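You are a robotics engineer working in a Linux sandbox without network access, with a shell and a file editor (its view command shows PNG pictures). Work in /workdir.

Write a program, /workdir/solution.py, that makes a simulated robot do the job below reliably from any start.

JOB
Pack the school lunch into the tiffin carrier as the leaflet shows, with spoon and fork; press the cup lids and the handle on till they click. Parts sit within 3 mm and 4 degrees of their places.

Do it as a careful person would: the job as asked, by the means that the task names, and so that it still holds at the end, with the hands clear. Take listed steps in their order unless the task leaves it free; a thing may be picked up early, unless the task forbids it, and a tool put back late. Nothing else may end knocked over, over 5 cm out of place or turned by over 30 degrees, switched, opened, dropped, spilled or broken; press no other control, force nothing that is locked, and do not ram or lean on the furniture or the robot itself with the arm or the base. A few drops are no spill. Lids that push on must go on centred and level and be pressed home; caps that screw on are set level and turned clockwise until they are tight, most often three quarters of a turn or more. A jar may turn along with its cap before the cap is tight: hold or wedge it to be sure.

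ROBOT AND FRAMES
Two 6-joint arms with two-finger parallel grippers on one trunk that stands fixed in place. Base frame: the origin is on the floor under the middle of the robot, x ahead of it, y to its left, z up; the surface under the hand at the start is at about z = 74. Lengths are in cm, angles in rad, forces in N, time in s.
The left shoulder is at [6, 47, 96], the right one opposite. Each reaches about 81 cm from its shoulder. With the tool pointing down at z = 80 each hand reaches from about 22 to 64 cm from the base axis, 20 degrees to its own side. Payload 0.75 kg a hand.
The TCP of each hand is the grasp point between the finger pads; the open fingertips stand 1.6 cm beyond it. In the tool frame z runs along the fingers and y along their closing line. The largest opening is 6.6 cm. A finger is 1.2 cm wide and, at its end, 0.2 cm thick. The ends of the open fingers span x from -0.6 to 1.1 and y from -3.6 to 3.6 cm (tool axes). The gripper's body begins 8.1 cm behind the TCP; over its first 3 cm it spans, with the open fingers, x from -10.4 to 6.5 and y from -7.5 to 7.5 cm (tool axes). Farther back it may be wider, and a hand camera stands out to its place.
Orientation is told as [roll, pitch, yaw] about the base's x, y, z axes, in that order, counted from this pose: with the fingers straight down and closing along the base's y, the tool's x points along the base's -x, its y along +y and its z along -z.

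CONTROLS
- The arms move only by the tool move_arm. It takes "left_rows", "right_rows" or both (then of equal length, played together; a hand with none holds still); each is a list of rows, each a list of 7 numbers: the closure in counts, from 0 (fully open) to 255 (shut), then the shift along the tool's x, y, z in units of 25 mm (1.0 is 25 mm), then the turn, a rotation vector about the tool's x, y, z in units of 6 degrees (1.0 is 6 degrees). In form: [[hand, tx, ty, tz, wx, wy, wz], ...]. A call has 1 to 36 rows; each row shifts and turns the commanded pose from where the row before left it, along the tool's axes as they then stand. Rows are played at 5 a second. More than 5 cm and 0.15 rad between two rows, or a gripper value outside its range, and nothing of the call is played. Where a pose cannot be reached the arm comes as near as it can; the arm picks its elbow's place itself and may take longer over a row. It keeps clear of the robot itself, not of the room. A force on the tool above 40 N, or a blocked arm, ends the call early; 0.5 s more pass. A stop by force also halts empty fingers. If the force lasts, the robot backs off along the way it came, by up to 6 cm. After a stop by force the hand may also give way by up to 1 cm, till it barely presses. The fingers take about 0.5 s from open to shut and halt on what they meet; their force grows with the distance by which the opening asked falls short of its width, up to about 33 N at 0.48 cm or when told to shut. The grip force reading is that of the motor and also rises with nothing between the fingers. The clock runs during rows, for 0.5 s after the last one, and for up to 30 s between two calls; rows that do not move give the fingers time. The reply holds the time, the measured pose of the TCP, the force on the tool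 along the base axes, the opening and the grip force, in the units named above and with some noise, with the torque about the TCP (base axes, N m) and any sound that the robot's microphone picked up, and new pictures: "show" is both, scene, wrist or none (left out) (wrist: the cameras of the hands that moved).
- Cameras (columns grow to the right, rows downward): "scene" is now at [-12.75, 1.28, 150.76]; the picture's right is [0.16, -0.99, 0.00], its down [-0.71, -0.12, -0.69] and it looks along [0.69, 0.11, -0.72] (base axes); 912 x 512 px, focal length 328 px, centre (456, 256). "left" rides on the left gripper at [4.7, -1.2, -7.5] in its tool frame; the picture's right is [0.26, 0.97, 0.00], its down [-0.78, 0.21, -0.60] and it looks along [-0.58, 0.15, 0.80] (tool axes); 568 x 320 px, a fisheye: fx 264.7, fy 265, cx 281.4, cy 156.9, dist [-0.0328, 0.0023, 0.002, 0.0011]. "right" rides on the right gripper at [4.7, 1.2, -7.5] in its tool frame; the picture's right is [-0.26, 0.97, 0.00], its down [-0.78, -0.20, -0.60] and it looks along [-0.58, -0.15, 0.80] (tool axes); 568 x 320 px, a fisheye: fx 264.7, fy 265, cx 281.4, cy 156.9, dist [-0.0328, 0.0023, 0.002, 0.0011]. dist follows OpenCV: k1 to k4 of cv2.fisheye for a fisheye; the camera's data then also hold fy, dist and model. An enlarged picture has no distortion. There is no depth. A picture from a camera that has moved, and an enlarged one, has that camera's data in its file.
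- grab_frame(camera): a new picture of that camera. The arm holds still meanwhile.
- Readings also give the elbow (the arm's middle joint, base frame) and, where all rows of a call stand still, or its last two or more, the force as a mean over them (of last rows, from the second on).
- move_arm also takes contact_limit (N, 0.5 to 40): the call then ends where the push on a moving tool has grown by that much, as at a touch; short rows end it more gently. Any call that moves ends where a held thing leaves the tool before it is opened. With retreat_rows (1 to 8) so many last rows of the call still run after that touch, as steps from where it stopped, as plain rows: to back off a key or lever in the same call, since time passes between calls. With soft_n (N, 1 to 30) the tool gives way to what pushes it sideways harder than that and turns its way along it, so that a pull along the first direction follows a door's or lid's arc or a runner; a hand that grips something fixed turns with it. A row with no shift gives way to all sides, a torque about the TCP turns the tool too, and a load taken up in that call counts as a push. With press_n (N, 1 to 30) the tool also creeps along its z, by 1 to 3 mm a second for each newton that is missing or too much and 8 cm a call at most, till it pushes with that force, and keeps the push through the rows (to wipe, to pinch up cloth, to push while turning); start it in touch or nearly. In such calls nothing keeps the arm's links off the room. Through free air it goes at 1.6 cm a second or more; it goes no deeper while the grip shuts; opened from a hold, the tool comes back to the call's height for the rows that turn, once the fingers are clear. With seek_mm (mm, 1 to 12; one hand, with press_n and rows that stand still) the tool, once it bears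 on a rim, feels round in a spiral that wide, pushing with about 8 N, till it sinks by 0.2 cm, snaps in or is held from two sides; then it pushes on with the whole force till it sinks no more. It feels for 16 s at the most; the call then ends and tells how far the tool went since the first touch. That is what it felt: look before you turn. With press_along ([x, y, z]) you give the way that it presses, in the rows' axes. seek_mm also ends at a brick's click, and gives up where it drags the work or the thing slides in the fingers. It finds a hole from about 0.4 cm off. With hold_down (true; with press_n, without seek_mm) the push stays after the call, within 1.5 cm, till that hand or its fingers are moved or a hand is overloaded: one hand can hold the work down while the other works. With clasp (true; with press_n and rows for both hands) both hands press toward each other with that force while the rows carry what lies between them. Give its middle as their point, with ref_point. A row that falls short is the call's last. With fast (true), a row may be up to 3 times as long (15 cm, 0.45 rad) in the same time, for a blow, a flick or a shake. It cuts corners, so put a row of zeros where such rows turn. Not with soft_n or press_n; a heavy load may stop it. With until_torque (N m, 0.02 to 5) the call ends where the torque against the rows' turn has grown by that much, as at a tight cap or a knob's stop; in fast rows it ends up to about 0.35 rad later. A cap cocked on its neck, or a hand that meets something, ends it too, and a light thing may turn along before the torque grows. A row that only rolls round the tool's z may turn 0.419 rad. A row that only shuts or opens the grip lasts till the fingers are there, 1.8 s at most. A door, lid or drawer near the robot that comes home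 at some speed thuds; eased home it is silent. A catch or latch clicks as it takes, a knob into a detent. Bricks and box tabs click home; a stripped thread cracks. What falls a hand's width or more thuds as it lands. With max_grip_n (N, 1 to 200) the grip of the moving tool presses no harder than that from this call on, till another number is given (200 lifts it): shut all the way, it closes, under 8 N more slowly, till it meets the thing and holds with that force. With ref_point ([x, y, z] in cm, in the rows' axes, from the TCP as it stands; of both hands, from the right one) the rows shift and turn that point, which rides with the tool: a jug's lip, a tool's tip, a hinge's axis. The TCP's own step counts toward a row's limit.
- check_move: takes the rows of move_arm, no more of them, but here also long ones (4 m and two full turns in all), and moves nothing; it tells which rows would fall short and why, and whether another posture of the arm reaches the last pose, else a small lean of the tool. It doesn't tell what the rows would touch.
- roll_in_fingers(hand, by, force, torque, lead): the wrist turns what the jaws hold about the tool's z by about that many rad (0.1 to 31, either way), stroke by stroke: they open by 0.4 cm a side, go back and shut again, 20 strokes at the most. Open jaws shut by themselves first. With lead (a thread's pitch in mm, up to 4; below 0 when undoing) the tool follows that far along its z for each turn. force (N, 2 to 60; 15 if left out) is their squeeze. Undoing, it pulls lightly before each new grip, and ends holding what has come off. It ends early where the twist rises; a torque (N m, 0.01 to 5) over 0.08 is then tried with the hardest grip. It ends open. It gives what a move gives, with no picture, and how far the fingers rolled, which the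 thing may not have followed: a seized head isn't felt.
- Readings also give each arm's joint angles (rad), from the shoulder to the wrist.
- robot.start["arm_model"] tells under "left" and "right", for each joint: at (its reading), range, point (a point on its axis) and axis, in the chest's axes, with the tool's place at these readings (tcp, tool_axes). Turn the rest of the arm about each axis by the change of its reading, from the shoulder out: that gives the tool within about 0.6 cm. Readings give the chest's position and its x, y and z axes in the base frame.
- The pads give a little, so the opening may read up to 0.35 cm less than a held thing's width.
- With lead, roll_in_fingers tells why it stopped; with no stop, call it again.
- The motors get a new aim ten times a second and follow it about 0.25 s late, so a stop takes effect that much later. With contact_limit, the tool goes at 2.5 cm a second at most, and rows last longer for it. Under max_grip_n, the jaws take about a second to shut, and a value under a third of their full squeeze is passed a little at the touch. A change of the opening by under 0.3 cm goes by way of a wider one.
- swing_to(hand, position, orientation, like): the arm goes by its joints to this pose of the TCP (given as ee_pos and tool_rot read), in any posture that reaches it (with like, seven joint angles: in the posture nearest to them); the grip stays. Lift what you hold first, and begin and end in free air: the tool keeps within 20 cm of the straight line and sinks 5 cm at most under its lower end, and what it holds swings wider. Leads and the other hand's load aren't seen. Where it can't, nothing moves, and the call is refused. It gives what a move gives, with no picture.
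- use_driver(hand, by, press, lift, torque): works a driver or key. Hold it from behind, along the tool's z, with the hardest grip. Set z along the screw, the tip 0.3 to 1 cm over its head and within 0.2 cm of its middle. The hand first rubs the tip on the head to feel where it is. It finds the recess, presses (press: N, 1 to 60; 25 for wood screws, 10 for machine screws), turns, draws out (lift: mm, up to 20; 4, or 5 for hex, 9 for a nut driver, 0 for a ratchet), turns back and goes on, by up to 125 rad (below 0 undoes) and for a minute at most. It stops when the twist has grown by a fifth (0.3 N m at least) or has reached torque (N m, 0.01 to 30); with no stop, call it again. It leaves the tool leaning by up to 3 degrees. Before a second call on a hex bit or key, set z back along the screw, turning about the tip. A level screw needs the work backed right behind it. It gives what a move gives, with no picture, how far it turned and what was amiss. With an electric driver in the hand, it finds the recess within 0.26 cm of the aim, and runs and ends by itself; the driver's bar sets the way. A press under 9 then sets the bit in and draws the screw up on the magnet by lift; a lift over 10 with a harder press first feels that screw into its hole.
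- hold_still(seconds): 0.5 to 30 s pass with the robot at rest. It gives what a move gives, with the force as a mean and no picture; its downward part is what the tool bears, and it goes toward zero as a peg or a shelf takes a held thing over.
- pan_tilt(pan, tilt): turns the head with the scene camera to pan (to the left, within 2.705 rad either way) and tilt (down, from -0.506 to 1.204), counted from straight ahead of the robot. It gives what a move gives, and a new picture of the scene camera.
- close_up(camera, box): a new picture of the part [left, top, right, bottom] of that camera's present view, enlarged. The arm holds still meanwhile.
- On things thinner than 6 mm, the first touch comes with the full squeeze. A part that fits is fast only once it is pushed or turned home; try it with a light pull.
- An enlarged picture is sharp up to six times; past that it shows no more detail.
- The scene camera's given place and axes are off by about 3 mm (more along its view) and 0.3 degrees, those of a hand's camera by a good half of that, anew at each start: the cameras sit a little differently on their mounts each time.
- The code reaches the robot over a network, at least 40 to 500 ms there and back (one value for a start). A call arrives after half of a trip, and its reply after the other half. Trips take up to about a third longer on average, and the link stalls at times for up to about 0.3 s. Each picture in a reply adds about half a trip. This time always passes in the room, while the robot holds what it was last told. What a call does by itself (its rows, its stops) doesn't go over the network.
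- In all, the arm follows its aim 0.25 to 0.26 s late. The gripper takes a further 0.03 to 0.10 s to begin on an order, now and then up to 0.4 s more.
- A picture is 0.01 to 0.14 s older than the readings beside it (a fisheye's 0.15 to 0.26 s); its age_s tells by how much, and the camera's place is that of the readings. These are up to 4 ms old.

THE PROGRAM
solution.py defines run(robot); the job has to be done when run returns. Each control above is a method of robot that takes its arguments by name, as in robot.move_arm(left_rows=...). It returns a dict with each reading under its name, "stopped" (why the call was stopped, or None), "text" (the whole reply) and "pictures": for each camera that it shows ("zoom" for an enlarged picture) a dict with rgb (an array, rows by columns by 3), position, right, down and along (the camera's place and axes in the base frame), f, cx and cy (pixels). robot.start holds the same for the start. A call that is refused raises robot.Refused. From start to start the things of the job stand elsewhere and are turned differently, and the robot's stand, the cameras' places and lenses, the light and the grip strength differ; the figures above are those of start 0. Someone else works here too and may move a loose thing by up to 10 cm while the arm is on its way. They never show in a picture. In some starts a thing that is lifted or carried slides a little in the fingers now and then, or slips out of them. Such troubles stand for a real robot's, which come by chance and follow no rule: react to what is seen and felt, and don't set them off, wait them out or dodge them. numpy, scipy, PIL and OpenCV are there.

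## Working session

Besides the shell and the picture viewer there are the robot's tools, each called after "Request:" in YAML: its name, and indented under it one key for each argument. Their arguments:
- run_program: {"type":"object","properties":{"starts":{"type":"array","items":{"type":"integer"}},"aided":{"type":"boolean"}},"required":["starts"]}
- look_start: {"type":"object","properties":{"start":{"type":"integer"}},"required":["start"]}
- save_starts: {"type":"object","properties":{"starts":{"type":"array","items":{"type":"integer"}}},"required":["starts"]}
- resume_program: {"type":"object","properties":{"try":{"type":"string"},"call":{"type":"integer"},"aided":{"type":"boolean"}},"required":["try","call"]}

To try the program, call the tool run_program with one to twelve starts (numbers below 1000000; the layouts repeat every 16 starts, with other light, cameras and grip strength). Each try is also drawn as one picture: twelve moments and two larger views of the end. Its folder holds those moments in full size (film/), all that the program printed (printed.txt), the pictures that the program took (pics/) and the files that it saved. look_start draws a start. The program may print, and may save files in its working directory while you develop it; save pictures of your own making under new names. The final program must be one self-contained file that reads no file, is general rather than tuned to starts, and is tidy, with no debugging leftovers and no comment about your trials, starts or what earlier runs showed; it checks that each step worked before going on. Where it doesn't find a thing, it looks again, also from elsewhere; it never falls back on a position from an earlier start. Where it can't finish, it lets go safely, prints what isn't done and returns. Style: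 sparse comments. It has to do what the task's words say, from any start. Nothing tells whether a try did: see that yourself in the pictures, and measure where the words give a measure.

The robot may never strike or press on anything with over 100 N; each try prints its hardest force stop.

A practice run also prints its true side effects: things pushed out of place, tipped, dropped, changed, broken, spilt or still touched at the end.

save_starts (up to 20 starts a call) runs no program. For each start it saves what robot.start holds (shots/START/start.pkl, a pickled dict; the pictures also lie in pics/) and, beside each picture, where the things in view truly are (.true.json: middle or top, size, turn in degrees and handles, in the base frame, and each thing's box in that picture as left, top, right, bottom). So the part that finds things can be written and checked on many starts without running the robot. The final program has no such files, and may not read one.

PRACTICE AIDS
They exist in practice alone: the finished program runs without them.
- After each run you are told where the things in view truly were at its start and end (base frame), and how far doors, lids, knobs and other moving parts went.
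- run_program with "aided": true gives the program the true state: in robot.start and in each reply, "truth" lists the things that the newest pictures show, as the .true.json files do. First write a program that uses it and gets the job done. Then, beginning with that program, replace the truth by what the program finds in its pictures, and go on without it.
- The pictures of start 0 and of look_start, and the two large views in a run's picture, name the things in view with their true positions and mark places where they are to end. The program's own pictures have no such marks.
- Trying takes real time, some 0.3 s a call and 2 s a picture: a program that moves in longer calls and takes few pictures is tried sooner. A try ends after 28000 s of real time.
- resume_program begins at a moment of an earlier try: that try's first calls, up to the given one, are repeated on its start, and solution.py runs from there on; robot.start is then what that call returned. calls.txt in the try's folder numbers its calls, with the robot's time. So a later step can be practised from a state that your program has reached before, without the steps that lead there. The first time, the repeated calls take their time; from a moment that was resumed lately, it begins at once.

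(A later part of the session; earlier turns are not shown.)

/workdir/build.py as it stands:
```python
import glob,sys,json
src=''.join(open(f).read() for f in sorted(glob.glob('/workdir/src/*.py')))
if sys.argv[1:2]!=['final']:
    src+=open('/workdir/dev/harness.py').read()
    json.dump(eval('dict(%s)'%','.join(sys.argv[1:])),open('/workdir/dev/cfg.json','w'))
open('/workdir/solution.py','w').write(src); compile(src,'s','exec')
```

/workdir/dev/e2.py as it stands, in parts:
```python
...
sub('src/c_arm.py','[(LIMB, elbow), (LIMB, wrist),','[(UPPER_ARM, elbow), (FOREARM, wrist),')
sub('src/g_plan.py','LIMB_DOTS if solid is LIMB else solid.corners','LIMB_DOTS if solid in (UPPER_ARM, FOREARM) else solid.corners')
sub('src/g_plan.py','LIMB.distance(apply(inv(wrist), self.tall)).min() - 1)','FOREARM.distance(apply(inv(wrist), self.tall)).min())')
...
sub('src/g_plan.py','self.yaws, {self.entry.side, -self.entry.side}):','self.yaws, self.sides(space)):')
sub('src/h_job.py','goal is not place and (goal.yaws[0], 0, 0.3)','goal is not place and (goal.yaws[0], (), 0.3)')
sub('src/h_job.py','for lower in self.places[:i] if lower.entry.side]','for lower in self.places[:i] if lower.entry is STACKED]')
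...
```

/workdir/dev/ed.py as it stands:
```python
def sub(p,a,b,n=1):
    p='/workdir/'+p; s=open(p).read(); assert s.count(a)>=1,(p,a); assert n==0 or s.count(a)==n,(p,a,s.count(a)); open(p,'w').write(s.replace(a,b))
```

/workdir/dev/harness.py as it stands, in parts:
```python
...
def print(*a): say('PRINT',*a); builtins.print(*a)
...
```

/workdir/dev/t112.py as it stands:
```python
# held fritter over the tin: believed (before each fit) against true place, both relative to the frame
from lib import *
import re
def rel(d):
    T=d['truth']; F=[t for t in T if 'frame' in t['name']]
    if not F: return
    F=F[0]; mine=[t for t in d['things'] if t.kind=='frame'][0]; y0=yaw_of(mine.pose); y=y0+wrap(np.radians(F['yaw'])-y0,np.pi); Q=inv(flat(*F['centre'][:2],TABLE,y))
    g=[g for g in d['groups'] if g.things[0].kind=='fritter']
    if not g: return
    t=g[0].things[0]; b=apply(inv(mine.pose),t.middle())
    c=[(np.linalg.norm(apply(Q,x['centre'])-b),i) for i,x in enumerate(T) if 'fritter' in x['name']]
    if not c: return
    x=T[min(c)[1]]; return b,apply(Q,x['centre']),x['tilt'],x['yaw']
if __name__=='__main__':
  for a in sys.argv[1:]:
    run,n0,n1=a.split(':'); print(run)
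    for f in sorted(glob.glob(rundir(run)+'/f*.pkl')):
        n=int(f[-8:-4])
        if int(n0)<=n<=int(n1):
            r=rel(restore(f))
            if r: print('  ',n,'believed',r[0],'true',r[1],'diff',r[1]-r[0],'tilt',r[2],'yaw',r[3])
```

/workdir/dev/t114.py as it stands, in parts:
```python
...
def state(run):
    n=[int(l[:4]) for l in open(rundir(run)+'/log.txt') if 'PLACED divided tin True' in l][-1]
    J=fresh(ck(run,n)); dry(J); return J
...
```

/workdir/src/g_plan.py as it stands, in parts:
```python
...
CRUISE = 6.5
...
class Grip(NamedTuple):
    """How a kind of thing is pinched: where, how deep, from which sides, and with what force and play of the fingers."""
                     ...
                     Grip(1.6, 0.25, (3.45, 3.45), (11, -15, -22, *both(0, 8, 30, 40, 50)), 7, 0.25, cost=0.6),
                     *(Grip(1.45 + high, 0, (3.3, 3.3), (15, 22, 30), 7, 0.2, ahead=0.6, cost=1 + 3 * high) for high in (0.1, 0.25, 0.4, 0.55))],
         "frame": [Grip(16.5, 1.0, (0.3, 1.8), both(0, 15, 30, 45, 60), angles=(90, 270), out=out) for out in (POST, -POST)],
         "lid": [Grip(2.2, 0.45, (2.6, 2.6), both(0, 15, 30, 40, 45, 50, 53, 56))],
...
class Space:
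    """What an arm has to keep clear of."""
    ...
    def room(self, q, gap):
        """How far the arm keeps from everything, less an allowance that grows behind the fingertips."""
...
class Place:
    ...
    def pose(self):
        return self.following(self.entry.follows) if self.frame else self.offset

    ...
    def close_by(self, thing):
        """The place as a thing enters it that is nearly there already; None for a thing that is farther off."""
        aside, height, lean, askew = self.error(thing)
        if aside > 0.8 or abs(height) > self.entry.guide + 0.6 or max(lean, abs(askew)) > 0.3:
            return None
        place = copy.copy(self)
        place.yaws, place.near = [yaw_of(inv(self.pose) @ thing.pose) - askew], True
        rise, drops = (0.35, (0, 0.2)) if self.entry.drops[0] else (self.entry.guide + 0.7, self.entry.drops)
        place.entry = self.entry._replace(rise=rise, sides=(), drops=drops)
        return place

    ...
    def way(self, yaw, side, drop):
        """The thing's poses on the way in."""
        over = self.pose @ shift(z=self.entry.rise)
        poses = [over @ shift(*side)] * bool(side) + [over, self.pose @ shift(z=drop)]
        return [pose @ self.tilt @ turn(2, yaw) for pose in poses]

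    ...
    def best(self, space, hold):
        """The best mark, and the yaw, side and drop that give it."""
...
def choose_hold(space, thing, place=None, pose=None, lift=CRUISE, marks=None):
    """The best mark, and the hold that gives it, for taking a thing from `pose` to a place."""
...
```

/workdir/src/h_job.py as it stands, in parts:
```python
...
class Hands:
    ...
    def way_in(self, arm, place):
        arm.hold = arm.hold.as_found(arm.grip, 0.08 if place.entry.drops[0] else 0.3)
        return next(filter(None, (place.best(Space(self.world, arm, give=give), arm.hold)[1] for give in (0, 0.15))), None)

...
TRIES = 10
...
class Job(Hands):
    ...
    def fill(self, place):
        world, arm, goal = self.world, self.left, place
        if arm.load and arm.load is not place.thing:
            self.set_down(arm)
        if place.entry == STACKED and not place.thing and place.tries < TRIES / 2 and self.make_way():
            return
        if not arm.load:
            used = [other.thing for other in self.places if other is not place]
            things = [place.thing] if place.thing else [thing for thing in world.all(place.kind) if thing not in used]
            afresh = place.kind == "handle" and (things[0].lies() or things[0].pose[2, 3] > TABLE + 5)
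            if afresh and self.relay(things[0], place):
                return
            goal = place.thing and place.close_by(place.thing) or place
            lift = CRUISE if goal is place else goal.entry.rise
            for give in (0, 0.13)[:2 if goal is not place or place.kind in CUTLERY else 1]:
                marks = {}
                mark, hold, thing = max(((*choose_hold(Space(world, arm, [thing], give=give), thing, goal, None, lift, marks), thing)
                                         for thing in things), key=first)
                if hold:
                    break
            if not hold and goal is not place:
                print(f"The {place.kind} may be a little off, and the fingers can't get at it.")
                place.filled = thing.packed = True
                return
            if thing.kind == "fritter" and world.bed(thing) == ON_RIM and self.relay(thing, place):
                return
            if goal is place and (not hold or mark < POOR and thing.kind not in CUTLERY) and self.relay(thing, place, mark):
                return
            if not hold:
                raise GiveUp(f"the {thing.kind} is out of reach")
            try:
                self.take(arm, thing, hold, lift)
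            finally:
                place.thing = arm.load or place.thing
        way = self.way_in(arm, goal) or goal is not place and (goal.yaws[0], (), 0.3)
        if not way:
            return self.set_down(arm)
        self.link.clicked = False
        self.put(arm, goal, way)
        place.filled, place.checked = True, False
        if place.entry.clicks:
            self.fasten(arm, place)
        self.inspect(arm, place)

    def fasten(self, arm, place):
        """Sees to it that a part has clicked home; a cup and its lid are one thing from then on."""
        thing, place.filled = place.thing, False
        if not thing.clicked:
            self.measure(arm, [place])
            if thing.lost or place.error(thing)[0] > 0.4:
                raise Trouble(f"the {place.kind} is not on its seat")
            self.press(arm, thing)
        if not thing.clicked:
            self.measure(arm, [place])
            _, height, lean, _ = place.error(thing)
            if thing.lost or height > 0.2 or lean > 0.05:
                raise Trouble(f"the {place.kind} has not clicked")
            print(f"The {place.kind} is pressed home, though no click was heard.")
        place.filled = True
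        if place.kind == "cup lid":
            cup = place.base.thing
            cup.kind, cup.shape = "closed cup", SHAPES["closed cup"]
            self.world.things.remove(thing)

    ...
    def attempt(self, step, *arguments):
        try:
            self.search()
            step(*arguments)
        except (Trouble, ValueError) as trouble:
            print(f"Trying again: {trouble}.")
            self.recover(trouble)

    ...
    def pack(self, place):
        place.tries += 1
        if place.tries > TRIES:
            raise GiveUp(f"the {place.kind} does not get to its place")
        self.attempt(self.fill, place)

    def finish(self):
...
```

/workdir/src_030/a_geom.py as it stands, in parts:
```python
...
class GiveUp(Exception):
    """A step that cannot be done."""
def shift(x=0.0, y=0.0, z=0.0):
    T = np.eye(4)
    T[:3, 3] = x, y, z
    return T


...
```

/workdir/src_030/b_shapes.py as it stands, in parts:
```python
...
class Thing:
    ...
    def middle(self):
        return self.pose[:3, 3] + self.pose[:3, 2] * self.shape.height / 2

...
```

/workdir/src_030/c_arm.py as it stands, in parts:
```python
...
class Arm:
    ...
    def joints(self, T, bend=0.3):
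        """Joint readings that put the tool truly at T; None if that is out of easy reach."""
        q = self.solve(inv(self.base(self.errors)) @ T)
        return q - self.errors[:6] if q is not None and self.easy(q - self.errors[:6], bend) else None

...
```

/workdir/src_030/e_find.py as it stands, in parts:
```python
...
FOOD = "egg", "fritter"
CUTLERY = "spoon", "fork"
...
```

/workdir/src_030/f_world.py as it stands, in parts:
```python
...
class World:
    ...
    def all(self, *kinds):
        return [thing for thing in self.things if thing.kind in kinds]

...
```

```bash
cd /workdir/dev; export OMP_NUM_THREADS=1 OPENBLAS_NUM_THREADS=1; cat > /tmp/e1.py <<'E'
from ed import sub
sub('src/g_plan.py','''                     *(Grip(1.45 + high, 0, (3.3, 3.3), (15, 22, 30), 7, 0.2, ahead=0.6, cost=1 + 3 * high) for high in (0.1, 0.25, 0.4, 0.55))],
''','''                     # Between the dividers only a corner of each fingertip gets down, straight above the fritter's middle.
                     *(Grip(1.45 + high, 0, (3.28, 3.28), (15, 22, 30), 7, 0.2, ahead=0.58, cost=1 + 2.5 * high)
                       for high in (0.1, 0.2, 0.3, 0.45))],
''')
sub('src/g_plan.py','''        if aside > 0.8 or abs(height)''','''        if aside > (1.3 if self.kind == "fritter" else 0.8) or abs(height)''')
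sub('src/g_plan.py','''(0.35, (0, 0.2)) if''','''(0.35, (0,)) if''')
sub('src/h_job.py','''            for give in (0, 0.13)[:2 if goal is not place or place.kind in CUTLERY else 1]:
''','''            gives = (0.1, 0.2) if goal.near and place.kind == "fritter" else (0, 0.13) if goal.near or place.kind in CUTLERY else (0,)
            for give in gives:
''')
sub('src/h_job.py','''            if not hold and goal is not place:
                print(f"The {place.kind} may be a little off, and the fingers can't get at it.")
                place.filled = thing.packed = True
                return
''','''            if not hold and goal.near:
                return self.leave(place)
''')
sub('src/h_job.py','''            if goal is place and (not hold or''','''            if not goal.near and (not hold or''')
sub('src/h_job.py','''            lift = CRUISE if goal is place else goal.entry.rise''','''            lift = goal.entry.rise if goal.near else CRUISE''')
sub('src/h_job.py','''self.way_in(arm, goal) or goal is not place and (goal.yaws[0], (), 0.3)''','''self.way_in(arm, goal) or goal.near and (goal.yaws[0], (), 0.2)''')
sub('src/h_job.py','''        if not arm.load:
            used = [''','''        if not arm.load:
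            if place.thing and place.kind in FOOD:
                self.hand_on(place)
            used = [''')
sub('src/h_job.py','''    def fasten(self, arm, place):''','''    def hand_on(self, place):
        """Food that has landed at a like place that is still empty stays there."""
        for other in self.places:
            if other.kind == place.kind and place.thing and not other.thing and other.close_by(place.thing):
                other.thing, place.thing = place.thing, None

    def leave(self, place):
        print(f"The {place.kind} may be a little off its place, and I can't put that right.")
        place.filled = place.thing.packed = True

    def fasten(self, arm, place):''')
sub('src/h_job.py','''        if place.tries > TRIES:
            raise GiveUp(f"the {place.kind} does not get to its place")
        self.attempt(self.fill, place)
''','''        if place.tries <= TRIES:
            return self.attempt(self.fill, place)
        if place.entry.guide or not place.thing or self.left.load or not place.close_by(place.thing):
            raise GiveUp(f"the {place.kind} does not get to its place")
        self.leave(place)
''')
E
PYTHONPATH=. python3 /tmp/e1.py
cd ..; python3 build.py cpu=4000; cd dev; cat > t116.py <<'E'
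# planned drop and room at each fritter place; in-tin holds
from t114 import *
for run in sys.argv[1:]:
    J=state(run); W=J.world; a=J.left; P=[p for p in J.places if p.kind=='fritter']; fr=W.all('fritter'); out=[]
    for p in P:
        marks={}; t0=time.time()
        m,h,t=max(((*choose_hold(Space(W,a,[t]),t,p,None,CRUISE,marks),t) for t in fr),key=first)
        if not h: out.append('none'); t=fr[0]
        else:
            S=Space(W,a,[t]); way=p.best(S,h)[1]; T=p.way(*way)[-1]@h.tool
            out.append('m%.1f z%.2f drop %.1f room %.2f'%(m,h.grip.z,way[2],S.room(a.joints(T),3.83)))
        fr.remove(t); t.pose=p.pose@shift(*np.sign(p.offset[:2,3])*[-.25,-.25]); p.thing=t; g=p.close_by(t)
        for give in (.1,.2):
            m,h=choose_hold(Space(W,a,[t],give=give),t,g,None,.35)
            if h: break
        out[-1]+=' (re %s)'%(h and '%.1f z%.2f'%(give,h.grip.z)); t.pose=p.pose
    print(run,' | '.join(out),flush=True)
E
time python3 t116.py 030_start76 030_start78 030_start79 030_start81 030_start85 030_start89 030_start91 029_start64 029_start67 029_start68
```

```text
030_start76 m-0.5 z1.60 drop 1.2 room 0.19 (re 0.1 z1.90) | m-0.4 z1.60 drop 1.2 room 0.23 (re 0.1 z1.90) | m-0.4 z1.60 drop 1.2 room 0.24 (re 0.1 z1.90) | m-0.4 z1.60 drop 1.2 room 0.25 (re 0.1 z1.90)
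030_start78 m-0.5 z1.60 drop 1.2 room 0.22 (re 0.1 z1.75) | m-0.5 z1.60 drop 1.2 room 0.21 (re 0.1 z1.90) | m-0.5 z1.60 drop 1.2 room 0.27 (re 0.1 z1.90) | m-0.6 z1.60 drop 1.2 room 0.23 (re 0.1 z1.90)
030_start79 m-0.5 z1.60 drop 1.2 room 0.25 (re 0.1 z1.90) | m-0.4 z1.60 drop 1.2 room 0.26 (re 0.1 z1.90) | m-0.5 z1.60 drop 1.2 room 0.24 (re 0.1 z1.90) | m-1.2 z1.60 drop 1.4 room 0.25 (re 0.2 z1.65)
030_start81 m-0.5 z1.60 drop 1.2 room 0.19 (re 0.1 z1.90) | m-0.5 z1.60 drop 1.2 room 0.19 (re 0.1 z1.90) | m-0.4 z1.60 drop 1.2 room 0.27 (re 0.1 z1.90) | m-0.5 z1.60 drop 1.2 room 0.26 (re 0.1 z1.90)
030_start85 m-0.5 z1.60 drop 1.2 room 0.22 (re 0.1 z1.90) | m-1.0 z1.60 drop 1.2 room 0.22 (re 0.2 z1.55) | m-0.4 z1.60 drop 1.2 room 0.27 (re 0.1 z1.90) | m-0.6 z1.60 drop 1.2 room 0.21 (re 0.1 z1.90)
030_start89 m-0.4 z1.60 drop 1.2 room 0.28 (re 0.1 z1.90) | m-0.5 z1.60 drop 1.2 room 0.21 (re 0.1 z1.90) | m-0.6 z1.60 drop 1.4 room 0.36 (re 0.1 z1.90) | m-0.9 z1.60 drop 1.2 room 0.06 (re 0.2 z1.90)
030_start91 m-0.4 z1.60 drop 1.2 room 0.24 (re 0.1 z1.90) | m-0.5 z1.60 drop 1.2 room 0.27 (re 0.1 z1.90) | m-0.6 z1.60 drop 1.2 room 0.19 (re 0.2 z1.65) | m-1.2 z1.60 drop 1.4 room 0.09 (re 0.2 z1.90)
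029_start64 m-0.4 z1.60 drop 1.2 room 0.29 (re 0.1 z1.90) | m-0.4 z1.60 drop 1.2 room 0.25 (re 0.1 z1.90) | m-0.5 z1.60 drop 1.2 room 0.20 (re 0.1 z1.90) | m-2.3 z1.60 drop 1.8 room 0.07 (re 0.2 z1.65)
029_start67 m-0.5 z1.60 drop 1.2 room 0.21 (re 0.1 z1.90) | m-0.4 z1.60 drop 1.2 room 0.25 (re 0.1 z1.90) | m-0.5 z1.60 drop 1.2 room 0.24 (re 0.1 z1.90) | m-0.5 z1.60 drop 1.2 room 0.25 (re 0.1 z1.90)
029_start68 m-0.5 z1.60 drop 1.2 room 0.23 (re 0.1 z1.90) | m-0.5 z1.60 drop 1.2 room 0.24 (re 0.1 z1.90) | m-0.5 z1.60 drop 1.2 room 0.25 (re 0.1 z1.90) | m-0.5 z1.60 drop 1.2 room 0.24 (re 0.1 z1.90)
real	4m30.773s
user	4m29.588s
sys	0m0.484s
```

```bash
cd /workdir; rm -rf src_033; cp -r src src_033; python3 build.py cpu=4000; cat dev/cfg.json; df -h /workdir | tail -1
```

```text
{"cpu": 4000}/dev/vda        252G  7.8G   74G  10% /
```

Request:
run_program:
  starts: [96,98,102,104,109,110,111]
  aided: true

```text
start 96: the program ran to its end; ended at 1367 s after 631 calls; force stops 0; side effects: none; picture: runs/033_start96/film.png
truly, at the start (base frame, cm): tiffin carrier frame middle [52.9, 22.5, 83.8], turned -90.0 degrees; noodle tin middle [58.3, 38.6, 76.8], turned 89.0 degrees; plain tin middle [59.6, 55.2, 76.8], turned 147.0 degrees; divided tin middle [57.4, 5.4, 76.8], turned 107.0 degrees; tiffin carrier lid middle [52.3, -9.4, 75.4], turned 86.0 degrees; boiled egg half middle [42.3, 47.1, 75.3], turned -154.0 degrees; boiled egg half middle [42.4, 39.2, 75.3], turned 56.0 degrees; sweet rice fritter middle [40.1, 62.6, 75.4], turned 105.0 degrees; sweet rice fritter middle [41.2, 20.4, 75.4], turned 0.0 degrees; sweet rice fritter middle [46.5, 58.2, 75.4], turned -89.0 degrees; sweet rice fritter middle [30.4, 59.7, 75.4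], turned -15.0 degrees; stew cup middle [42.8, 11.3, 75.5], turned 167.0 degrees; sauce cup middle [45.2, 4.6, 75.5], turned 92.0 degrees; tiffin spoon middle [31.1, -9.3, 81.1], turned -105.0 degrees; tiffin fork middle [37.3, -11.0, 81.1], turned -105.0 degrees; carrier handle middle [33.8, 23.4, 76.4], turned -90.0 degrees
truly, at the end (base frame, cm): tiffin carrier frame middle [52.8, 22.5, 83.8], turned -90.0 degrees; noodle tin middle [52.8, 22.5, 77.2], turned 165.0 degrees; plain tin middle [52.9, 22.6, 82.2], turned 68.0 degrees; divided tin middle [53.0, 22.5, 87.2], turned 91.0 degrees; tiffin carrier lid middle [52.9, 22.5, 90.8], turned 136.0 degrees; stew cup middle [53.1, 25.3, 81.7], turned -98.0 degrees; tiffin spoon middle [52.9, 30.1, 89.0], turned -90.0 degrees; tiffin fork middle [52.5, 14.8, 89.0], turned -91.0 degrees; carrier handle middle [52.8, 22.5, 94.7], turned 90.0 degrees; fine-holed die middle [34.4, -33.9, 76.3], turned 90.0 degrees; threaded spindle middle [34.4, -50.0, 79.6], turned 90.0 degrees; wide-holed die middle [34.4, -42.1, 76.3], turned 90.0 degrees; star die middle [34.4, -25.7, 76.3], turned 90.0 degrees; wooden die board middle [34.4, -37.5, 75.8], turned -90.0 degrees; brass thumb nut middle [42.4, -31.5, 74.7], turned 90.0 degrees; rice dough roll middle [45.9, -22.0, 77.1], turned 90.0 degrees
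Trying again: the left arm was stopped: stopped in row 8 (left hand): the held thing left the tool; the commanded pose is now the measured one.
Trying again: the left arm was stopped: stopped in row 8 (left hand): the held thing left the tool; the commanded pose is now the measured one.
left: []

start 98: the program ran to its end; ended at 1089 s after 606 calls; force stops 0; side effects: none; picture: runs/033_start98/film.png
truly, at the start (base frame, cm): tiffin carrier frame middle [52.9, 22.5, 83.8], turned -90.0 degrees; noodle tin middle [55.1, 38.8, 76.8], turned 94.0 degrees; plain tin middle [57.8, 54.4, 76.8], turned 83.0 degrees; divided tin middle [56.4, 5.9, 76.8], turned 104.0 degrees; tiffin carrier lid middle [59.3, -10.5, 75.4], turned 102.0 degrees; boiled egg half middle [34.5, 38.4, 75.3], turned -90.0 degrees; boiled egg half middle [35.9, 48.8, 75.3], turned -148.0 degrees; sweet rice fritter middle [31.1, 25.8, 75.4], turned -62.0 degrees; sweet rice fritter middle [29.2, 42.3, 75.6], turned 97.0 degrees; sweet rice fritter middle [32.7, 60.1, 75.4], turned -64.0 degrees; sweet rice fritter middle [63.2, 20.8, 75.4], turned -119.0 degrees; stew cup middle [42.6, 10.3, 75.5], turned 68.0 degrees; sauce cup middle [43.8, -0.3, 75.5], turned 78.0 degrees; tiffin spoon middle [35.0, -11.8, 81.1], turned -88.0 degrees; tiffin fork middle [41.4, -11.6, 81.1], turned -88.0 degrees; carrier handle middle [41.7, 22.0, 76.4], turned -100.0 degrees
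truly, at the end (base frame, cm): tiffin carrier frame middle [53.1, 22.4, 83.8], turned -89.0 degrees; noodle tin middle [53.2, 22.4, 77.2], turned 175.0 degrees; plain tin middle [53.2, 22.5, 82.2], turned 4.0 degrees; divided tin middle [53.2, 22.4, 87.2], turned 90.0 degrees; tiffin carrier lid middle [53.3, 22.5, 90.8], turned 173.0 degrees; tiffin spoon middle [53.0, 29.9, 89.0], turned -89.0 degrees; tiffin fork middle [53.2, 14.9, 89.0], turned -89.0 degrees; carrier handle middle [53.1, 22.4, 94.7], turned 91.0 degrees; fine-holed die middle [34.4, -33.9, 76.3], turned 90.0 degrees; threaded spindle middle [34.4, -50.0, 79.6], turned 90.0 degrees; wide-holed die middle [34.4, -42.1, 76.3], turned 90.0 degrees; star die middle [34.4, -25.7, 76.3], turned 90.0 degrees; wooden die board middle [34.4, -37.5, 75.8], turned -90.0 degrees; brass thumb nut middle [42.4, -31.5, 74.7], turned 90.0 degrees; rice dough roll middle [45.9, -22.0, 77.1], turned 90.0 degrees; three-legged press stand middle [53.8, -37.5, 78.7], turned -90.0 degrees
left: []

start 102: the program ran to its end; ended at 937 s after 588 calls; force stops 0; side effects: none; picture: runs/033_start102/film.png
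truly, at the start (base frame, cm): tiffin carrier frame middle [53.6, 23.1, 83.8], turned -88.0 degrees; noodle tin middle [60.4, 39.5, 76.8], turned 90.0 degrees; plain tin middle [52.9, 53.4, 76.8], turned 91.0 degrees; divided tin middle [57.9, 5.5, 76.8], turned 110.0 degrees; tiffin carrier lid middle [52.4, -9.0, 75.4], turned 90.0 degrees; boiled egg half middle [41.1, 10.2, 75.0], turned 168.0 degrees; boiled egg half middle [37.2, 38.0, 75.3], turned -179.0 degrees; sweet rice fritter middle [32.0, 25.1, 75.4], turned -6.0 degrees; sweet rice fritter middle [38.7, 44.6, 75.8], turned 49.0 degrees; sweet rice fritter middle [32.6, 60.4, 75.4], turned -36.0 degrees; sweet rice fritter middle [39.0, 51.7, 75.8], turned -73.0 degrees; stew cup middle [45.9, 2.7, 75.5], turned 66.0 degrees; sauce cup middle [33.4, -16.2, 75.5], turned -153.0 degrees; tiffin spoon middle [34.2, -8.2, 81.1], turned -90.0 degrees; tiffin fork middle [40.6, -8.2, 81.1], turned -90.0 degrees; carrier handle middle [39.6, 23.1, 76.4], turned -84.0 degrees
truly, at the end (base frame, cm): tiffin carrier frame middle [54.1, 23.5, 83.8], turned -90.0 degrees; noodle tin middle [54.1, 23.6, 77.2], turned 168.0 degrees; plain tin middle [54.1, 23.7, 82.2], turned 5.0 degrees; divided tin middle [54.1, 23.7, 87.2], turned 89.0 degrees; tiffin carrier lid middle [54.1, 23.6, 90.8], turned 130.0 degrees; tiffin spoon middle [54.2, 31.1, 89.0], turned -90.0 degrees; tiffin fork middle [54.2, 16.0, 89.0], turned -90.0 degrees; carrier handle middle [54.1, 23.5, 94.7], turned -90.0 degrees; fine-holed die middle [34.4, -33.9, 76.3], turned 90.0 degrees; threaded spindle middle [34.4, -50.0, 79.6], turned 90.0 degrees; wide-holed die middle [34.4, -42.1, 76.3], turned 90.0 degrees; star die middle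 [34.4, -25.7, 76.3], turned 90.0 degrees; wooden die board middle [34.4, -37.5, 75.8], turned -90.0 degrees; brass thumb nut middle [42.4, -31.5, 74.7], turned 90.0 degrees; rice dough roll middle [45.9, -22.0, 77.1], turned 90.0 degrees; three-legged press stand middle [53.9, -37.5, 78.7], turned -90.0 degrees
left: []

start 104: the program ran to its end; ended at 1244 s after 697 calls; force stops 0; side effects: none; picture: runs/033_start104/film.png
truly, at the start (base frame, cm): tiffin carrier frame middle [50.7, 22.1, 83.8], turned 6.0 degrees; noodle tin middle [57.1, 39.4, 76.8], turned 97.0 degrees; plain tin middle [56.1, 54.3, 76.8], turned 96.0 degrees; divided tin middle [61.2, 6.7, 76.8], turned 101.0 degrees; tiffin carrier lid middle [52.7, -9.2, 75.4], turned 89.0 degrees; boiled egg half middle [37.8, 27.0, 75.0], turned 108.0 degrees; boiled egg half middle [35.8, 36.7, 75.3], turned 130.0 degrees; sweet rice fritter middle [41.4, 60.2, 75.4], turned -141.0 degrees; sweet rice fritter middle [46.9, 38.8, 75.4], turned -102.0 degrees; sweet rice fritter middle [33.7, 45.7, 75.8], turned 143.0 degrees; sweet rice fritter middle [30.7, 28.9, 75.4], turned 103.0 degrees; stew cup middle [44.4, 8.5, 75.5], turned 98.0 degrees; sauce cup middle [34.5, -14.8, 75.5], turned 72.0 degrees; tiffin spoon middle [35.6, -8.0, 81.1], turned -91.0 degrees; tiffin fork middle [42.0, -8.1, 81.1], turned -91.0 degrees; carrier handle middle [33.5, 19.2, 76.4], turned -9.0 degrees
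truly, at the end (base frame, cm): tiffin carrier frame middle [50.7, 22.1, 83.8], turned 6.0 degrees; noodle tin middle [50.8, 22.1, 77.2], turned 95.0 degrees; plain tin middle [50.8, 22.2, 82.2], turned 65.0 degrees; divided tin middle [50.8, 22.1, 87.2], turned -175.0 degrees; tiffin carrier lid middle [50.8, 22.1, 90.8], turned 135.0 degrees; sauce cup middle [53.4, 22.5, 81.7], turned 76.0 degrees; tiffin spoon middle [43.2, 21.2, 89.0], turned 6.0 degrees; tiffin fork middle [58.3, 22.9, 89.0], turned -174.0 degrees; carrier handle middle [50.7, 22.1, 94.7], turned -173.0 degrees; fine-holed die middle [34.4, -33.9, 76.3], turned 90.0 degrees; threaded spindle middle [34.4, -50.0, 79.6], turned 90.0 degrees; wide-holed die middle [34.4, -42.1, 76.3], turned 90.0 degrees; star die middle [34.4, -25.7, 76.3], turned 90.0 degrees; wooden die board middle [34.4, -37.5, 75.8], turned -90.0 degrees; brass thumb nut middle [42.4, -31.5, 74.7], turned 90.0 degrees; rice dough roll middle [45.9, -22.0, 77.1], turned 90.0 degrees
Trying again: the cup lid has slid in the fingers.
Trying again: the cup lid has slid in the fingers.
left: []

start 109: the program ran to its end; ended at 1187 s after 657 calls; force stops 0; side effects: none; picture: runs/033_start109/film.png
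truly, at the start (base frame, cm): tiffin carrier frame middle [52.2, 22.0, 83.8], turned 1.0 degrees; noodle tin middle [58.4, 37.2, 76.8], turned 110.0 degrees; plain tin middle [55.4, 54.1, 76.8], turned 93.0 degrees; divided tin middle [59.7, 6.3, 76.8], turned 115.0 degrees; tiffin carrier lid middle [59.8, -10.8, 75.4], turned 84.0 degrees; boiled egg half middle [36.6, 60.5, 75.0], turned 47.0 degrees; boiled egg half middle [39.0, 45.4, 75.3], turned -180.0 degrees; sweet rice fritter middle [29.2, 59.6, 75.4], turned -48.0 degrees; sweet rice fritter middle [28.7, 45.8, 75.4], turned 88.0 degrees; sweet rice fritter middle [32.8, 52.0, 75.8], turned -94.0 degrees; sweet rice fritter middle [34.1, 38.0, 75.8], turned -138.0 degrees; stew cup middle [29.4, 23.9, 75.5], turned 93.0 degrees; sauce cup middle [46.2, 11.2, 75.5], turned 89.0 degrees; tiffin spoon middle [35.7, -5.2, 81.1], turned -107.0 degrees; tiffin fork middle [41.8, -7.2, 81.1], turned -107.0 degrees; carrier handle middle [36.5, 24.3, 76.4], turned -81.0 degrees
truly, at the end (base frame, cm): tiffin carrier frame middle [52.2, 22.0, 83.8], turned 1.0 degrees; noodle tin middle [52.3, 22.0, 77.2], turned 99.0 degrees; plain tin middle [52.3, 22.0, 82.2], turned 63.0 degrees; divided tin middle [52.2, 22.0, 87.2], turned -179.0 degrees; tiffin carrier lid middle [52.2, 22.0, 90.8], turned 135.0 degrees; sweet rice fritter middle [54.4, 24.2, 86.6], turned -51.0 degrees; tiffin spoon middle [44.7, 21.9, 89.0], turned 1.0 degrees; tiffin fork middle [59.6, 22.0, 89.0], turned -180.0 degrees; carrier handle middle [52.2, 22.0, 94.7], turned 1.0 degrees; fine-holed die middle [34.4, -33.9, 76.3], turned 90.0 degrees; threaded spindle middle [34.4, -50.0, 79.6], turned 90.0 degrees; wide-holed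 die middle [34.4, -42.1, 76.3], turned 90.0 degrees; star die middle [34.4, -25.7, 76.3], turned 90.0 degrees; wooden die board middle [34.4, -37.5, 75.8], turned -90.0 degrees; brass thumb nut middle [42.4, -31.5, 74.7], turned 90.0 degrees; rice dough roll middle [45.9, -22.0, 77.1], turned 90.0 degrees
Trying again: something has been moved.
left: []

start 110: the program ran to its end; ended at 1306 s after 631 calls; force stops 0; side effects: none; picture: runs/033_start110/film.png
truly, at the start (base frame, cm): tiffin carrier frame middle [52.9, 22.5, 83.8], turned -90.0 degrees; noodle tin middle [57.5, 39.4, 76.8], turned 92.0 degrees; plain tin middle [58.8, 54.9, 76.8], turned -64.0 degrees; divided tin middle [51.0, 6.7, 76.8], turned 92.0 degrees; tiffin carrier lid middle [52.3, -7.9, 75.4], turned 81.0 degrees; boiled egg half middle [35.8, 59.7, 75.0], turned -9.0 degrees; boiled egg half middle [34.1, 45.0, 75.3], turned -73.0 degrees; sweet rice fritter middle [41.4, 53.4, 75.8], turned 37.0 degrees; sweet rice fritter middle [28.7, 38.5, 75.4], turned -94.0 degrees; sweet rice fritter middle [39.0, 28.8, 75.4], turned 31.0 degrees; sweet rice fritter middle [45.4, 60.2, 75.4], turned -146.0 degrees; stew cup middle [39.2, 19.9, 75.5], turned 3.0 degrees; sauce cup middle [39.3, 8.9, 75.5], turned 35.0 degrees; tiffin spoon middle [33.2, -6.9, 81.1], turned -94.0 degrees; tiffin fork middle [39.6, -7.3, 81.1], turned -94.0 degrees; carrier handle middle [32.0, 25.1, 76.4], turned 78.0 degrees
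truly, at the end (base frame, cm): tiffin carrier frame middle [58.3, 23.2, 83.8], turned -89.0 degrees; noodle tin middle [58.4, 23.2, 77.2], turned 173.0 degrees; plain tin middle [58.4, 23.1, 82.2], turned -141.0 degrees; divided tin middle [58.5, 23.1, 87.2], turned 91.0 degrees; tiffin carrier lid middle [58.5, 23.1, 90.8], turned 132.0 degrees; stew cup middle [58.5, 25.9, 81.7], turned 124.0 degrees; tiffin spoon middle [58.3, 31.0, 89.0], turned -89.0 degrees; tiffin fork middle [58.4, 15.8, 89.0], turned -88.0 degrees; carrier handle middle [58.3, 23.2, 94.7], turned -90.0 degrees; fine-holed die middle [34.4, -33.9, 76.3], turned 90.0 degrees; threaded spindle middle [34.4, -50.0, 79.6], turned 90.0 degrees; wide-holed die middle [34.4, -42.1, 76.3], turned 90.0 degrees; star die middle [34.4, -25.7, 76.3], turned 90.0 degrees; wooden die board middle [34.4, -37.5, 75.8], turned -90.0 degrees; brass thumb nut middle [42.4, -31.5, 74.7], turned 90.0 degrees; rice dough roll middle [45.9, -22.0, 77.1], turned 90.0 degrees
Trying again: something has been moved.
The fritter may be a little off its place, and I can't put that right.
left: []

start 111: the program ran to its end; ended at 1356 s after 703 calls; force stops 0; side effects: none; picture: runs/033_start111/film.png
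truly, at the start (base frame, cm): tiffin carrier frame middle [52.9, 22.5, 83.8], turned -90.0 degrees; noodle tin middle [56.3, 40.3, 76.8], turned 88.0 degrees; plain tin middle [56.1, 55.7, 76.8], turned 98.0 degrees; divided tin middle [57.9, 5.5, 76.8], turned 110.0 degrees; tiffin carrier lid middle [55.8, -9.5, 75.4], turned 94.0 degrees; boiled egg half middle [31.2, 25.0, 75.0], turned 145.0 degrees; boiled egg half middle [41.1, 39.8, 75.3], turned -87.0 degrees; sweet rice fritter middle [29.2, 42.6, 75.6], turned -39.0 degrees; sweet rice fritter middle [39.4, 52.8, 75.8], turned 100.0 degrees; sweet rice fritter middle [34.5, 61.8, 75.4], turned -10.0 degrees; sweet rice fritter middle [35.7, 44.8, 75.8], turned -87.0 degrees; stew cup middle [45.2, 10.0, 75.5], turned 69.0 degrees; sauce cup middle [31.0, -17.7, 75.5], turned -171.0 degrees; tiffin spoon middle [35.4, -6.9, 81.1], turned -68.0 degrees; tiffin fork middle [41.3, -4.6, 81.1], turned -68.0 degrees; carrier handle middle [40.2, 25.0, 76.4], turned -73.0 degrees
truly, at the end (base frame, cm): tiffin carrier frame middle [52.9, 22.5, 83.8], turned -90.0 degrees; noodle tin middle [52.9, 22.4, 77.2], turned -34.0 degrees; plain tin middle [52.8, 22.5, 82.2], turned -1.0 degrees; divided tin middle [52.8, 22.5, 87.2], turned 90.0 degrees; tiffin carrier lid middle [52.8, 22.5, 90.8], turned 144.0 degrees; tiffin spoon middle [52.9, 30.3, 89.0], turned -90.0 degrees; tiffin fork middle [53.0, 15.1, 89.0], turned -90.0 degrees; carrier handle middle [52.9, 22.5, 94.7], turned -90.0 degrees; fine-holed die middle [34.4, -33.9, 76.3], turned 90.0 degrees; threaded spindle middle [34.4, -50.0, 79.6], turned 90.0 degrees; wide-holed die middle [34.4, -42.1, 76.3], turned 90.0 degrees; star die middle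 [34.4, -25.7, 76.3], turned 90.0 degrees; wooden die board middle [34.4, -37.5, 75.8], turned -90.0 degrees; brass thumb nut middle [42.4, -31.5, 74.7], turned 90.0 degrees; rice dough roll middle [45.9, -22.0, 77.1], turned 90.0 degrees; three-legged press stand middle [53.8, -37.5, 78.7], turned -90.0 degrees
Trying again: the stew cup is not where it was.
left: []
```

```bash
cd /workdir/dev; export OMP_NUM_THREADS=1 OPENBLAS_NUM_THREADS=1; python3 verdict.py $(ls ../runs | grep ^033_) 2>&1 | cut -c1-330; python3 t113.py $(ls ../runs | grep ^033_) | head -8 | cut -c1-200
```

```text
033_start102 noo 0.10 egg 0.10 egg 0.00 pla 0.20 sau 0.25 ste 0.29 div 0.20 fri 0.08 fri 0.12 fri 0.20 fri 0.14 lid 0.10 han 0.00 spo 0.10 for 0.14 missing [] snaps 3
033_start104 noo 0.10 egg 0.06 egg 0.04 pla 0.14 sau 0.12 ste 0.02 div 0.10 fri 0.28 fri 0.20 fri 0.11 fri 0.04 lid 0.10 han 0.00 spo 0.12 for 0.04 missing [] snaps 3
033_start109 noo 0.10 egg 0.17 egg 0.06/y-2 pla 0.10 sau 0.18 ste 0.14 div 0.00 fri 0.06 fri 0.13 fri 0.05 fri 0.05 lid 0.00 han 0.00 spo 0.10 for 0.24 missing [] snaps 3
033_start110 noo 0.10 egg 0.11 egg 0.25 pla 0.14 sau 0.06 ste 0.25 div 0.22 fri 0.32!! fri 0.38!! fri 0.16 fri 0.34!! lid 0.22 han 0.00 spo 0.24/t2 for 0.20 missing [] snaps 3
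033_start111 noo 0.10 egg 0.14 egg 0.14 pla 0.10 sau 0.07 ste 0.03 div 0.10 fri 0.08 fri 0.12 fri 0.03 fri 0.11 lid 0.10 han 0.00 spo 0.20/t2 for 0.22/t2 missing [] snaps 3
033_start96 noo 0.00 egg 0.10 egg 0.14 pla 0.14 sau 0.10 ste 0.31!! div 0.20 fri 0.22 fri 0.12 fri 0.08 fri 0.20 lid 0.10 han 0.00 spo 0.10 for 0.32/t3!! missing [] snaps 3
033_start98 noo 0.10 egg 0.12 egg 0.20 pla 0.14 sau 0.06 ste 0.09 div 0.10 fri 0.19 fri 0.20 fri 0.05 fri 0.12 lid 0.22 han 0.00 spo 0.10 for 0.10 missing [] snaps 3
033_110 464 at [-1. -1.] lean 0 drop 1.8 heading -160 roll  -1 held [ 0.31 -0.01  1.46] gap 3.39>3.80 F 5.7 shift [-0.08  0.09  0.06] dt 1.7 tilt 3 jump [-0.4  -0.02] fwd/side [0.38 0.12]
033_111 505 at [-1. -1.] lean 22 drop 1.4 heading -159 roll   0 held [ 0.11 -0.09  1.44] gap 3.38>3.80 F 7.8 shift [-0.17  0.09 -0.39] dt 1.2 tilt 3 jump [ 0.17 -0.27] fwd/side [-0.06 -0.31]
033_110 410 at [-1.  1.] lean 22 drop 1.4 heading  131 roll   2 held [ 0.13 -0.08  1.52] gap 3.40>3.91 F 6.0 shift [ 0.01 -0.01 -0.02] dt 1.7 tilt 2 jump [0.01 0.21] fwd/side [0.16 0.14]
033_98 366 at [1. 1.] lean 15 drop 1.4 heading   40 roll  -0 held [0.07 0.03 1.24] gap 3.38>3.87 F 6.9 shift [0.   0.01 0.01] dt 1.1 tilt 1 jump [0.04 0.21] fwd/side [ 0.16 -0.13]
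033_111 427 at [-1.  1.] lean 15 drop 1.2 heading  140 roll  -0 held [ 0.16 -0.05  1.56] gap 3.42>3.88 F 6.2 shift [0.12 0.02 0.01] dt 1.5 tilt 0 jump [-0.09  0.17] fwd/side [0.17 0.07]
033_96 459 at [-1. -1.] lean 15 drop 1.2 heading -139 roll  -0 held [ 0.18 -0.09  1.49] gap 3.38>3.82 F 7.8 shift [-0.01  0.05 -0.25] dt 1.4 tilt 0 jump [0.07 0.16] fwd/side [-0.16  0.08]
033_96 358 at [1. 1.] lean 15 drop 1.6 heading   21 roll  -0 held [ 0.25 -0.03  1.33] gap 3.38>3.87 F 8.4 shift [-0.02 -0.02  0.01] dt 1.5 tilt 1 jump [0.11 0.11] fwd/side [ 0.14 -0.06]
033_104 417 at [1. 1.] lean 15 drop 1.4 heading   30 roll   0 held [-0.01 -0.01  1.43] gap 3.41>3.90 F 5.8 shift [-0.09  0.06  0.01] dt 1.4 tilt 0 jump [0.14 0.  ] fwd/side [0.13 0.07]
```

```bash
cd /workdir; for r in runs/033_*; do echo $r; grep -E "PRINT|PLACED .* False|FIND" $r/log.txt | cut -c1-130; done; echo; grep -E "fritter" runs/033_start110/log.txt | grep -E "TAKE|PUT|error|PLACED|PRINT" | cut -c1-150
```

```text
runs/033_start102
 587  937.0 PRINT left: []
runs/033_start104
 251  521.3 PRINT Trying again: the cup lid has slid in the fingers.
 283  575.8 PRINT Trying again: the cup lid has slid in the fingers.
 696 1243.5 PRINT left: []
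runs/033_start109
 170  341.3 PLACED sauce cup False try 1
 256  499.1 FIND cup lid True [ 36.84 -15.88  74.  ] -> [ 32.81 -11.44  74.  ]
 256  499.1 PRINT Trying again: something has been moved.
 272  546.4 FIND divided tin False [59.78  6.75 74.02] -> [59.78  6.75 74.02]
 286  578.5 FIND divided tin True [59.78  6.75 74.02] -> [59.7   6.72 74.  ]
 656 1186.2 PRINT left: []
runs/033_start110
  31  120.4 FIND frame True [53.49 23.07 74.  ] -> [58.9  23.9  73.98]
  31  120.4 PRINT Trying again: something has been moved.
 472 1022.9 PLACED fritter False try 1
 472 1022.9 PRINT The fritter may be a little off its place, and I can't put that right.
 630 1304.9 PRINT left: []
runs/033_start111
 123  291.8 PLACED egg False try 1
 228  504.9 PLACED sauce cup False try 2
 254  542.5 FIND stew cup False [45.58 10.16 74.  ] -> [45.58 10.16 74.  ]
 254  542.5 PRINT Trying again: the stew cup is not where it was.
 257  561.1 FIND stew cup False [45.58 10.16 74.  ] -> [45.58 10.16 74.  ]
 259  570.8 FIND stew cup True [45.58 10.16 74.  ] -> [40.14  6.56 74.  ]
 513 1046.9 PLACED fritter False try 1
 702 1355.0 PRINT left: []
runs/033_start96
 189  451.2 PRINT Trying again: the left arm was stopped: stopped in row 8 (left hand): the held thing left the tool; the commande
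 193  455.6 FIND stew cup False [42.75 11.7  80.65] -> [42.75 11.7  80.65]
 195  468.7 FIND stew cup True [42.75 11.7  80.65] -> [42.78 12.03 74.  ]
 206  496.9 PRINT Trying again: the left arm was stopped: stopped in row 8 (left hand): the held thing left the tool; the commande
 210  501.3 FIND stew cup False [42.74 12.17 80.65] -> [42.74 12.17 80.65]
 212  511.3 FIND stew cup True [42.74 12.17 80.65] -> [42.81 12.4  74.  ]
 630 1365.6 PRINT left: []
runs/033_start98
 605 1088.1 PRINT left: []

 358  770.4 TAKE left fritter [29.09 39.12 74.  ] lean 18 w 3.5/5.2
 370  797.2 PUT fritter [61.25 21.64 85.18] way 4.01 () 1.4
 387  826.0   error fritter [0.01 0.15 0.01] aside 0.15 h 0.01 lean 0.0 yaw 0.0
 387  826.0 PLACED fritter True try 1
 387  826.0 TAKE left fritter [39.43 29.37 74.  ] lean 22 w 3.5/5.2
 401  866.5 PUT fritter [61.48 25.96 85.18] way 0.00 () 1.4
 414  889.7   error fritter [-0.    0.11  0.06] aside 0.11 h 0.06 lean 0.0 yaw 0.0
 414  889.7   error fritter [-0.01  0.06 -0.03] aside 0.06 h -0.03 lean 0.0 yaw 0.0
 414  889.7 PLACED fritter True try 1
 414  889.7 TAKE left fritter [46.01 61.   74.  ] lean 18 w 3.5/5.3
 428  924.7 PUT fritter [56.87 21.58 85.18] way 3.84 () 1.2
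 440  946.2   error fritter [ 0.02 -0.05  0.  ] aside 0.05 h 0.00 lean 0.0 yaw 0.0
 440  946.2   error fritter [0.03 0.12 0.06] aside 0.12 h 0.06 lean 0.0 yaw 0.0
 440  946.2   error fritter [ 0.08  0.14 -0.02] aside 0.16 h -0.02 lean 0.0 yaw 0.0
 440  946.2 PLACED fritter True try 1
 440  946.2 TAKE left fritter [41.91 54.11 74.39] lean 0 w 3.5/5.2
 452  988.4 PUT fritter [56.84 25.95 85.18] way 0.17 () 1.8
 468 1015.9   error fritter [-0.41 -0.11  0.05] aside 0.43 h 0.05 lean 0.0 yaw 0.0
 468 1015.9   error fritter [0.04 0.1  0.02] aside 0.11 h 0.02 lean 0.0 yaw 0.0
 468 1015.9   error fritter [-0.14  0.    0.03] aside 0.14 h 0.03 lean 0.0 yaw 0.0
 468 1015.9   error fritter [ 0.   -0.1   0.01] aside 0.10 h 0.01 lean 0.0 yaw 0.0
 472 1022.9   error fritter [-0.42 -0.09  0.04] aside 0.43 h 0.04 lean 0.0 yaw 0.0
 472 1022.9   error fritter [0.01 0.11 0.03] aside 0.11 h 0.03 lean 0.0 yaw 0.0
 472 1022.9   error fritter [0.02 0.12 0.05] aside 0.12 h 0.05 lean 0.0 yaw 0.0
 472 1022.9   error fritter [ 0.   -0.08  0.01] aside 0.08 h 0.01 lean 0.0 yaw 0.0
 472 1022.9 PLACED fritter False try 1
 472 1022.9 PRINT The fritter may be a little off its place, and I can't put that right.
```

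```bash
cd /workdir; awk '$1>=176 && $1<=232' runs/033_start96/log.txt | grep -v CHECKP | cut -c1-200 | grep -E "TAKE|shut|move|REPLY|grip off|PUT|error|PLACED|TRUTH" | cut -c1-190; echo; grep TRUTH runs/033_start102/log.txt | cut -c1-230 | head -11
```

```text
 177  424.0   move z12.8 [-0.00 -0.03 -0.03 | -0.2 -0.0 -0.2] F [8.9, -3.2, -1.7]
 179  424.0   error sauce cup [ 0.07 -0.02  0.02] aside 0.07 h 0.02 lean 0.0 yaw 0.0
 179  424.0 PLACED sauce cup True try 1
 179  424.0 TRUTH frame [52.8, 22.5, 83.8] yaw -90.0 tilt 0.0 mine [52.91 22.91] -89.8 | plain tin [0.1 0. ] z[ 5.4 11. ] yaw 160 tilt 0 | sauce cup [2.8 0. ] z[6.2 9.3] yaw 142 tilt 0 | egg
 179  424.0 TAKE left stew cup [42.82 11.63 74.  ] lean 21 w 4.4/6.2
 184  441.1   move z6.7 [-0.02 0.03 -0.04 | 0.1 0.0 -0.1] F [-5.7, 4.8, 2.5]
 187  445.1   move z3.7 [0.04 0.07 -0.03 | 0.1 0.0 0.3] F [-5.0, 4.3, 4.1]
 188  448.4   shut 4.28 9.4
 189  451.2 REPLY move_arm stopped in row 8 (left hand): the held thing left the tool; the commanded pose is now the measured one stopped in row 8 (left hand): the held thing left the tool; 
 191  454.4   move z10.2 [0.01 -0.14 0.21 | -0.2 0.1 0.3] F [1.2, -0.6, 2.9]
 192  455.6 TRUTH frame [52.8, 22.5, 83.8] yaw -90.0 tilt 0.0 mine [52.87 22.92] -90.7 | plain tin [0.1 0. ] z[ 5.4 11. ] yaw 160 tilt 0 | sauce cup [2.8 0. ] z[6.2 9.3] yaw 142 tilt 0 | egg
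 195  468.7 TAKE left stew cup [42.78 12.03 74.  ] lean 8 w 4.4/6.2
 200  485.7   move z6.9 [0.04 -0.03 0.01 | -0.2 -0.1 0.1] F [0.1, 0.3, 2.8]
 203  489.7   move z3.7 [0.00 0.02 -0.12 | 0.0 0.2 0.3] F [-4.6, 5.0, 2.2]
 205  494.3   shut 4.28 10.2
 206  496.9 REPLY move_arm stopped in row 8 (left hand): the held thing left the tool; the commanded pose is now the measured one stopped in row 8 (left hand): the held thing left the tool; 
 208  500.1   move z10.2 [-0.05 0.03 -0.12 | 0.1 0.3 -0.1] F [-2.3, 2.1, 2.4]
 209  501.3 TRUTH frame [52.8, 22.5, 83.8] yaw -90.0 tilt 0.0 mine [52.87 22.92] -90.7 | plain tin [0.1 0. ] z[ 5.4 11. ] yaw 160 tilt 0 | sauce cup [2.8 0. ] z[6.2 9.3] yaw 142 tilt 0 | egg
 212  511.3 TAKE left stew cup [42.81 12.4  74.  ] lean 21 w 4.4/6.2
 217  528.8   move z6.7 [0.02 -0.04 0.04 | 0.0 -0.2 -0.0] F [1.3, -0.4, 1.5]
 220  532.9   move z3.7 [-0.10 -0.08 0.02 | 0.1 -0.0 -0.0] F [-4.7, 5.2, 2.9]
 222  537.5   shut 4.25 10.0
 223  540.1   move z10.2 [0.10 0.01 0.26 | -0.1 0.1 0.0] F [0.3, -0.7, -4.2]
 225  540.1   grip off [0.09 -0.01 -0.03 | 0.2 1.0 0.1] gap 4.25
 225  540.1 PUT stew cup [52.82 25.63 80.2 ] way 3.14 () 0

  27   76.4 TRUTH frame [53.6, 23.1, 83.8] yaw -88.0 tilt 0.0 mine [53.94 23.26] -87.8
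  53  137.1 TRUTH frame [53.6, 23.1, 83.8] yaw -88.0 tilt 0.0 mine [53.98 23.26] -88.3 | noodle tin [ 0.1 -0. ] z[0.4 6. ] yaw -101 tilt 0
  83  185.5 TRUTH frame [53.6, 23.1, 83.8] yaw -88.0 tilt 0.0 mine [54.   23.28] -87.6 | egg [0.09 2.5 ] z[3.2 5.1] yaw 2 tilt 0 | noodle tin [ 0.1 -0. ] z[0.4 6. ] yaw -101 tilt 0
 112  227.8 TRUTH frame [54.0, 23.5, 83.8] yaw -90.0 tilt 0.0 mine [54.45 23.71] -90.1 | egg [0.  2.6] z[3.2 5.1] yaw 1 tilt 0 | egg [ 0.  -2.4] z[3.2 5.1] yaw 179 tilt 0 | noodle tin [0.  0.1] z[0.4 6. ] yaw -102 tilt 0
 143  273.8 TRUTH frame [54.0, 23.5, 83.8] yaw -90.0 tilt 0.0 mine [54.44 23.72] -89.7 | plain tin [0. 0.] z[ 5.4 11. ] yaw 97 tilt 0 | egg [0.  2.4] z[3.2 5.1] yaw 1 tilt 0 | egg [ 0.  -2.5] z[3.2 5.1] yaw 179 tilt 0 | noodle tin
 174  342.3 TRUTH frame [54.0, 23.5, 83.8] yaw -90.0 tilt 0.0 mine [54.49 23.71] -89.3 | plain tin [0. 0.] z[ 5.4 11. ] yaw 97 tilt 0 | egg [0.  2.4] z[3.2 5.1] yaw 1 tilt 0 | egg [ 0.  -2.5] z[3.2 5.1] yaw 179 tilt 0 | noodle tin
 198  376.6 TRUTH frame [54.0, 23.5, 83.8] yaw -90.0 tilt 0.0 mine [54.42 23.7 ] -90.0 | plain tin [0. 0.] z[ 5.4 11. ] yaw 97 tilt 0 | sauce cup [2.8 0. ] z[6.2 9.3] yaw 166 tilt 0 | egg [0.  2.4] z[3.2 5.1] yaw 1 tilt 0 | egg [ 
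 227  416.5 TRUTH frame [54.1, 23.6, 83.8] yaw -90.0 tilt 0.0 mine [54.48 23.76] -90.1 | plain tin [-0.1  0. ] z[ 5.4 11. ] yaw 94 tilt 0 | stew cup [-2.9  0. ] z[6.2 9.3] yaw -56 tilt 0 | sauce cup [2.7 0. ] z[6.2 9.3] yaw 164 ti
 259  464.6 TRUTH frame [54.1, 23.6, 83.8] yaw -90.0 tilt 0.0 mine [54.47 23.75] -90.1 | plain tin [0. 0.] z[ 5.4 11. ] yaw 95 tilt 0 | stew cup [-2.8  0. ] z[6.2 9.3] yaw -55 tilt 0 | sauce cup [2.7 0.1] z[6.2 9.3] yaw 165 tilt 0
 287  506.9 TRUTH frame [54.1, 23.6, 83.8] yaw -90.0 tilt 0.0 mine [54.47 23.75] -90.2 | plain tin [-0.1  0. ] z[ 5.4 11. ] yaw 95 tilt 0 | stew cup [-2.9 -0.1] z[6.2 9.3] yaw -54 tilt 0 | sauce cup [ 2.6 -0.1] z[6.2 9.3] yaw 166 
 318  547.5 TRUTH frame [54.1, 23.5, 83.8] yaw -90.0 tilt 0.0 mine [54.46 23.74] -90.3 | divided tin [-0.2  0. ] z[10.4 16. ] yaw 179 tilt 0 | plain tin [-0.2  0. ] z[ 5.4 11. ] yaw 95 tilt 0 | stew cup [-3.  -0.1] z[6.2 9.3] yaw 
```

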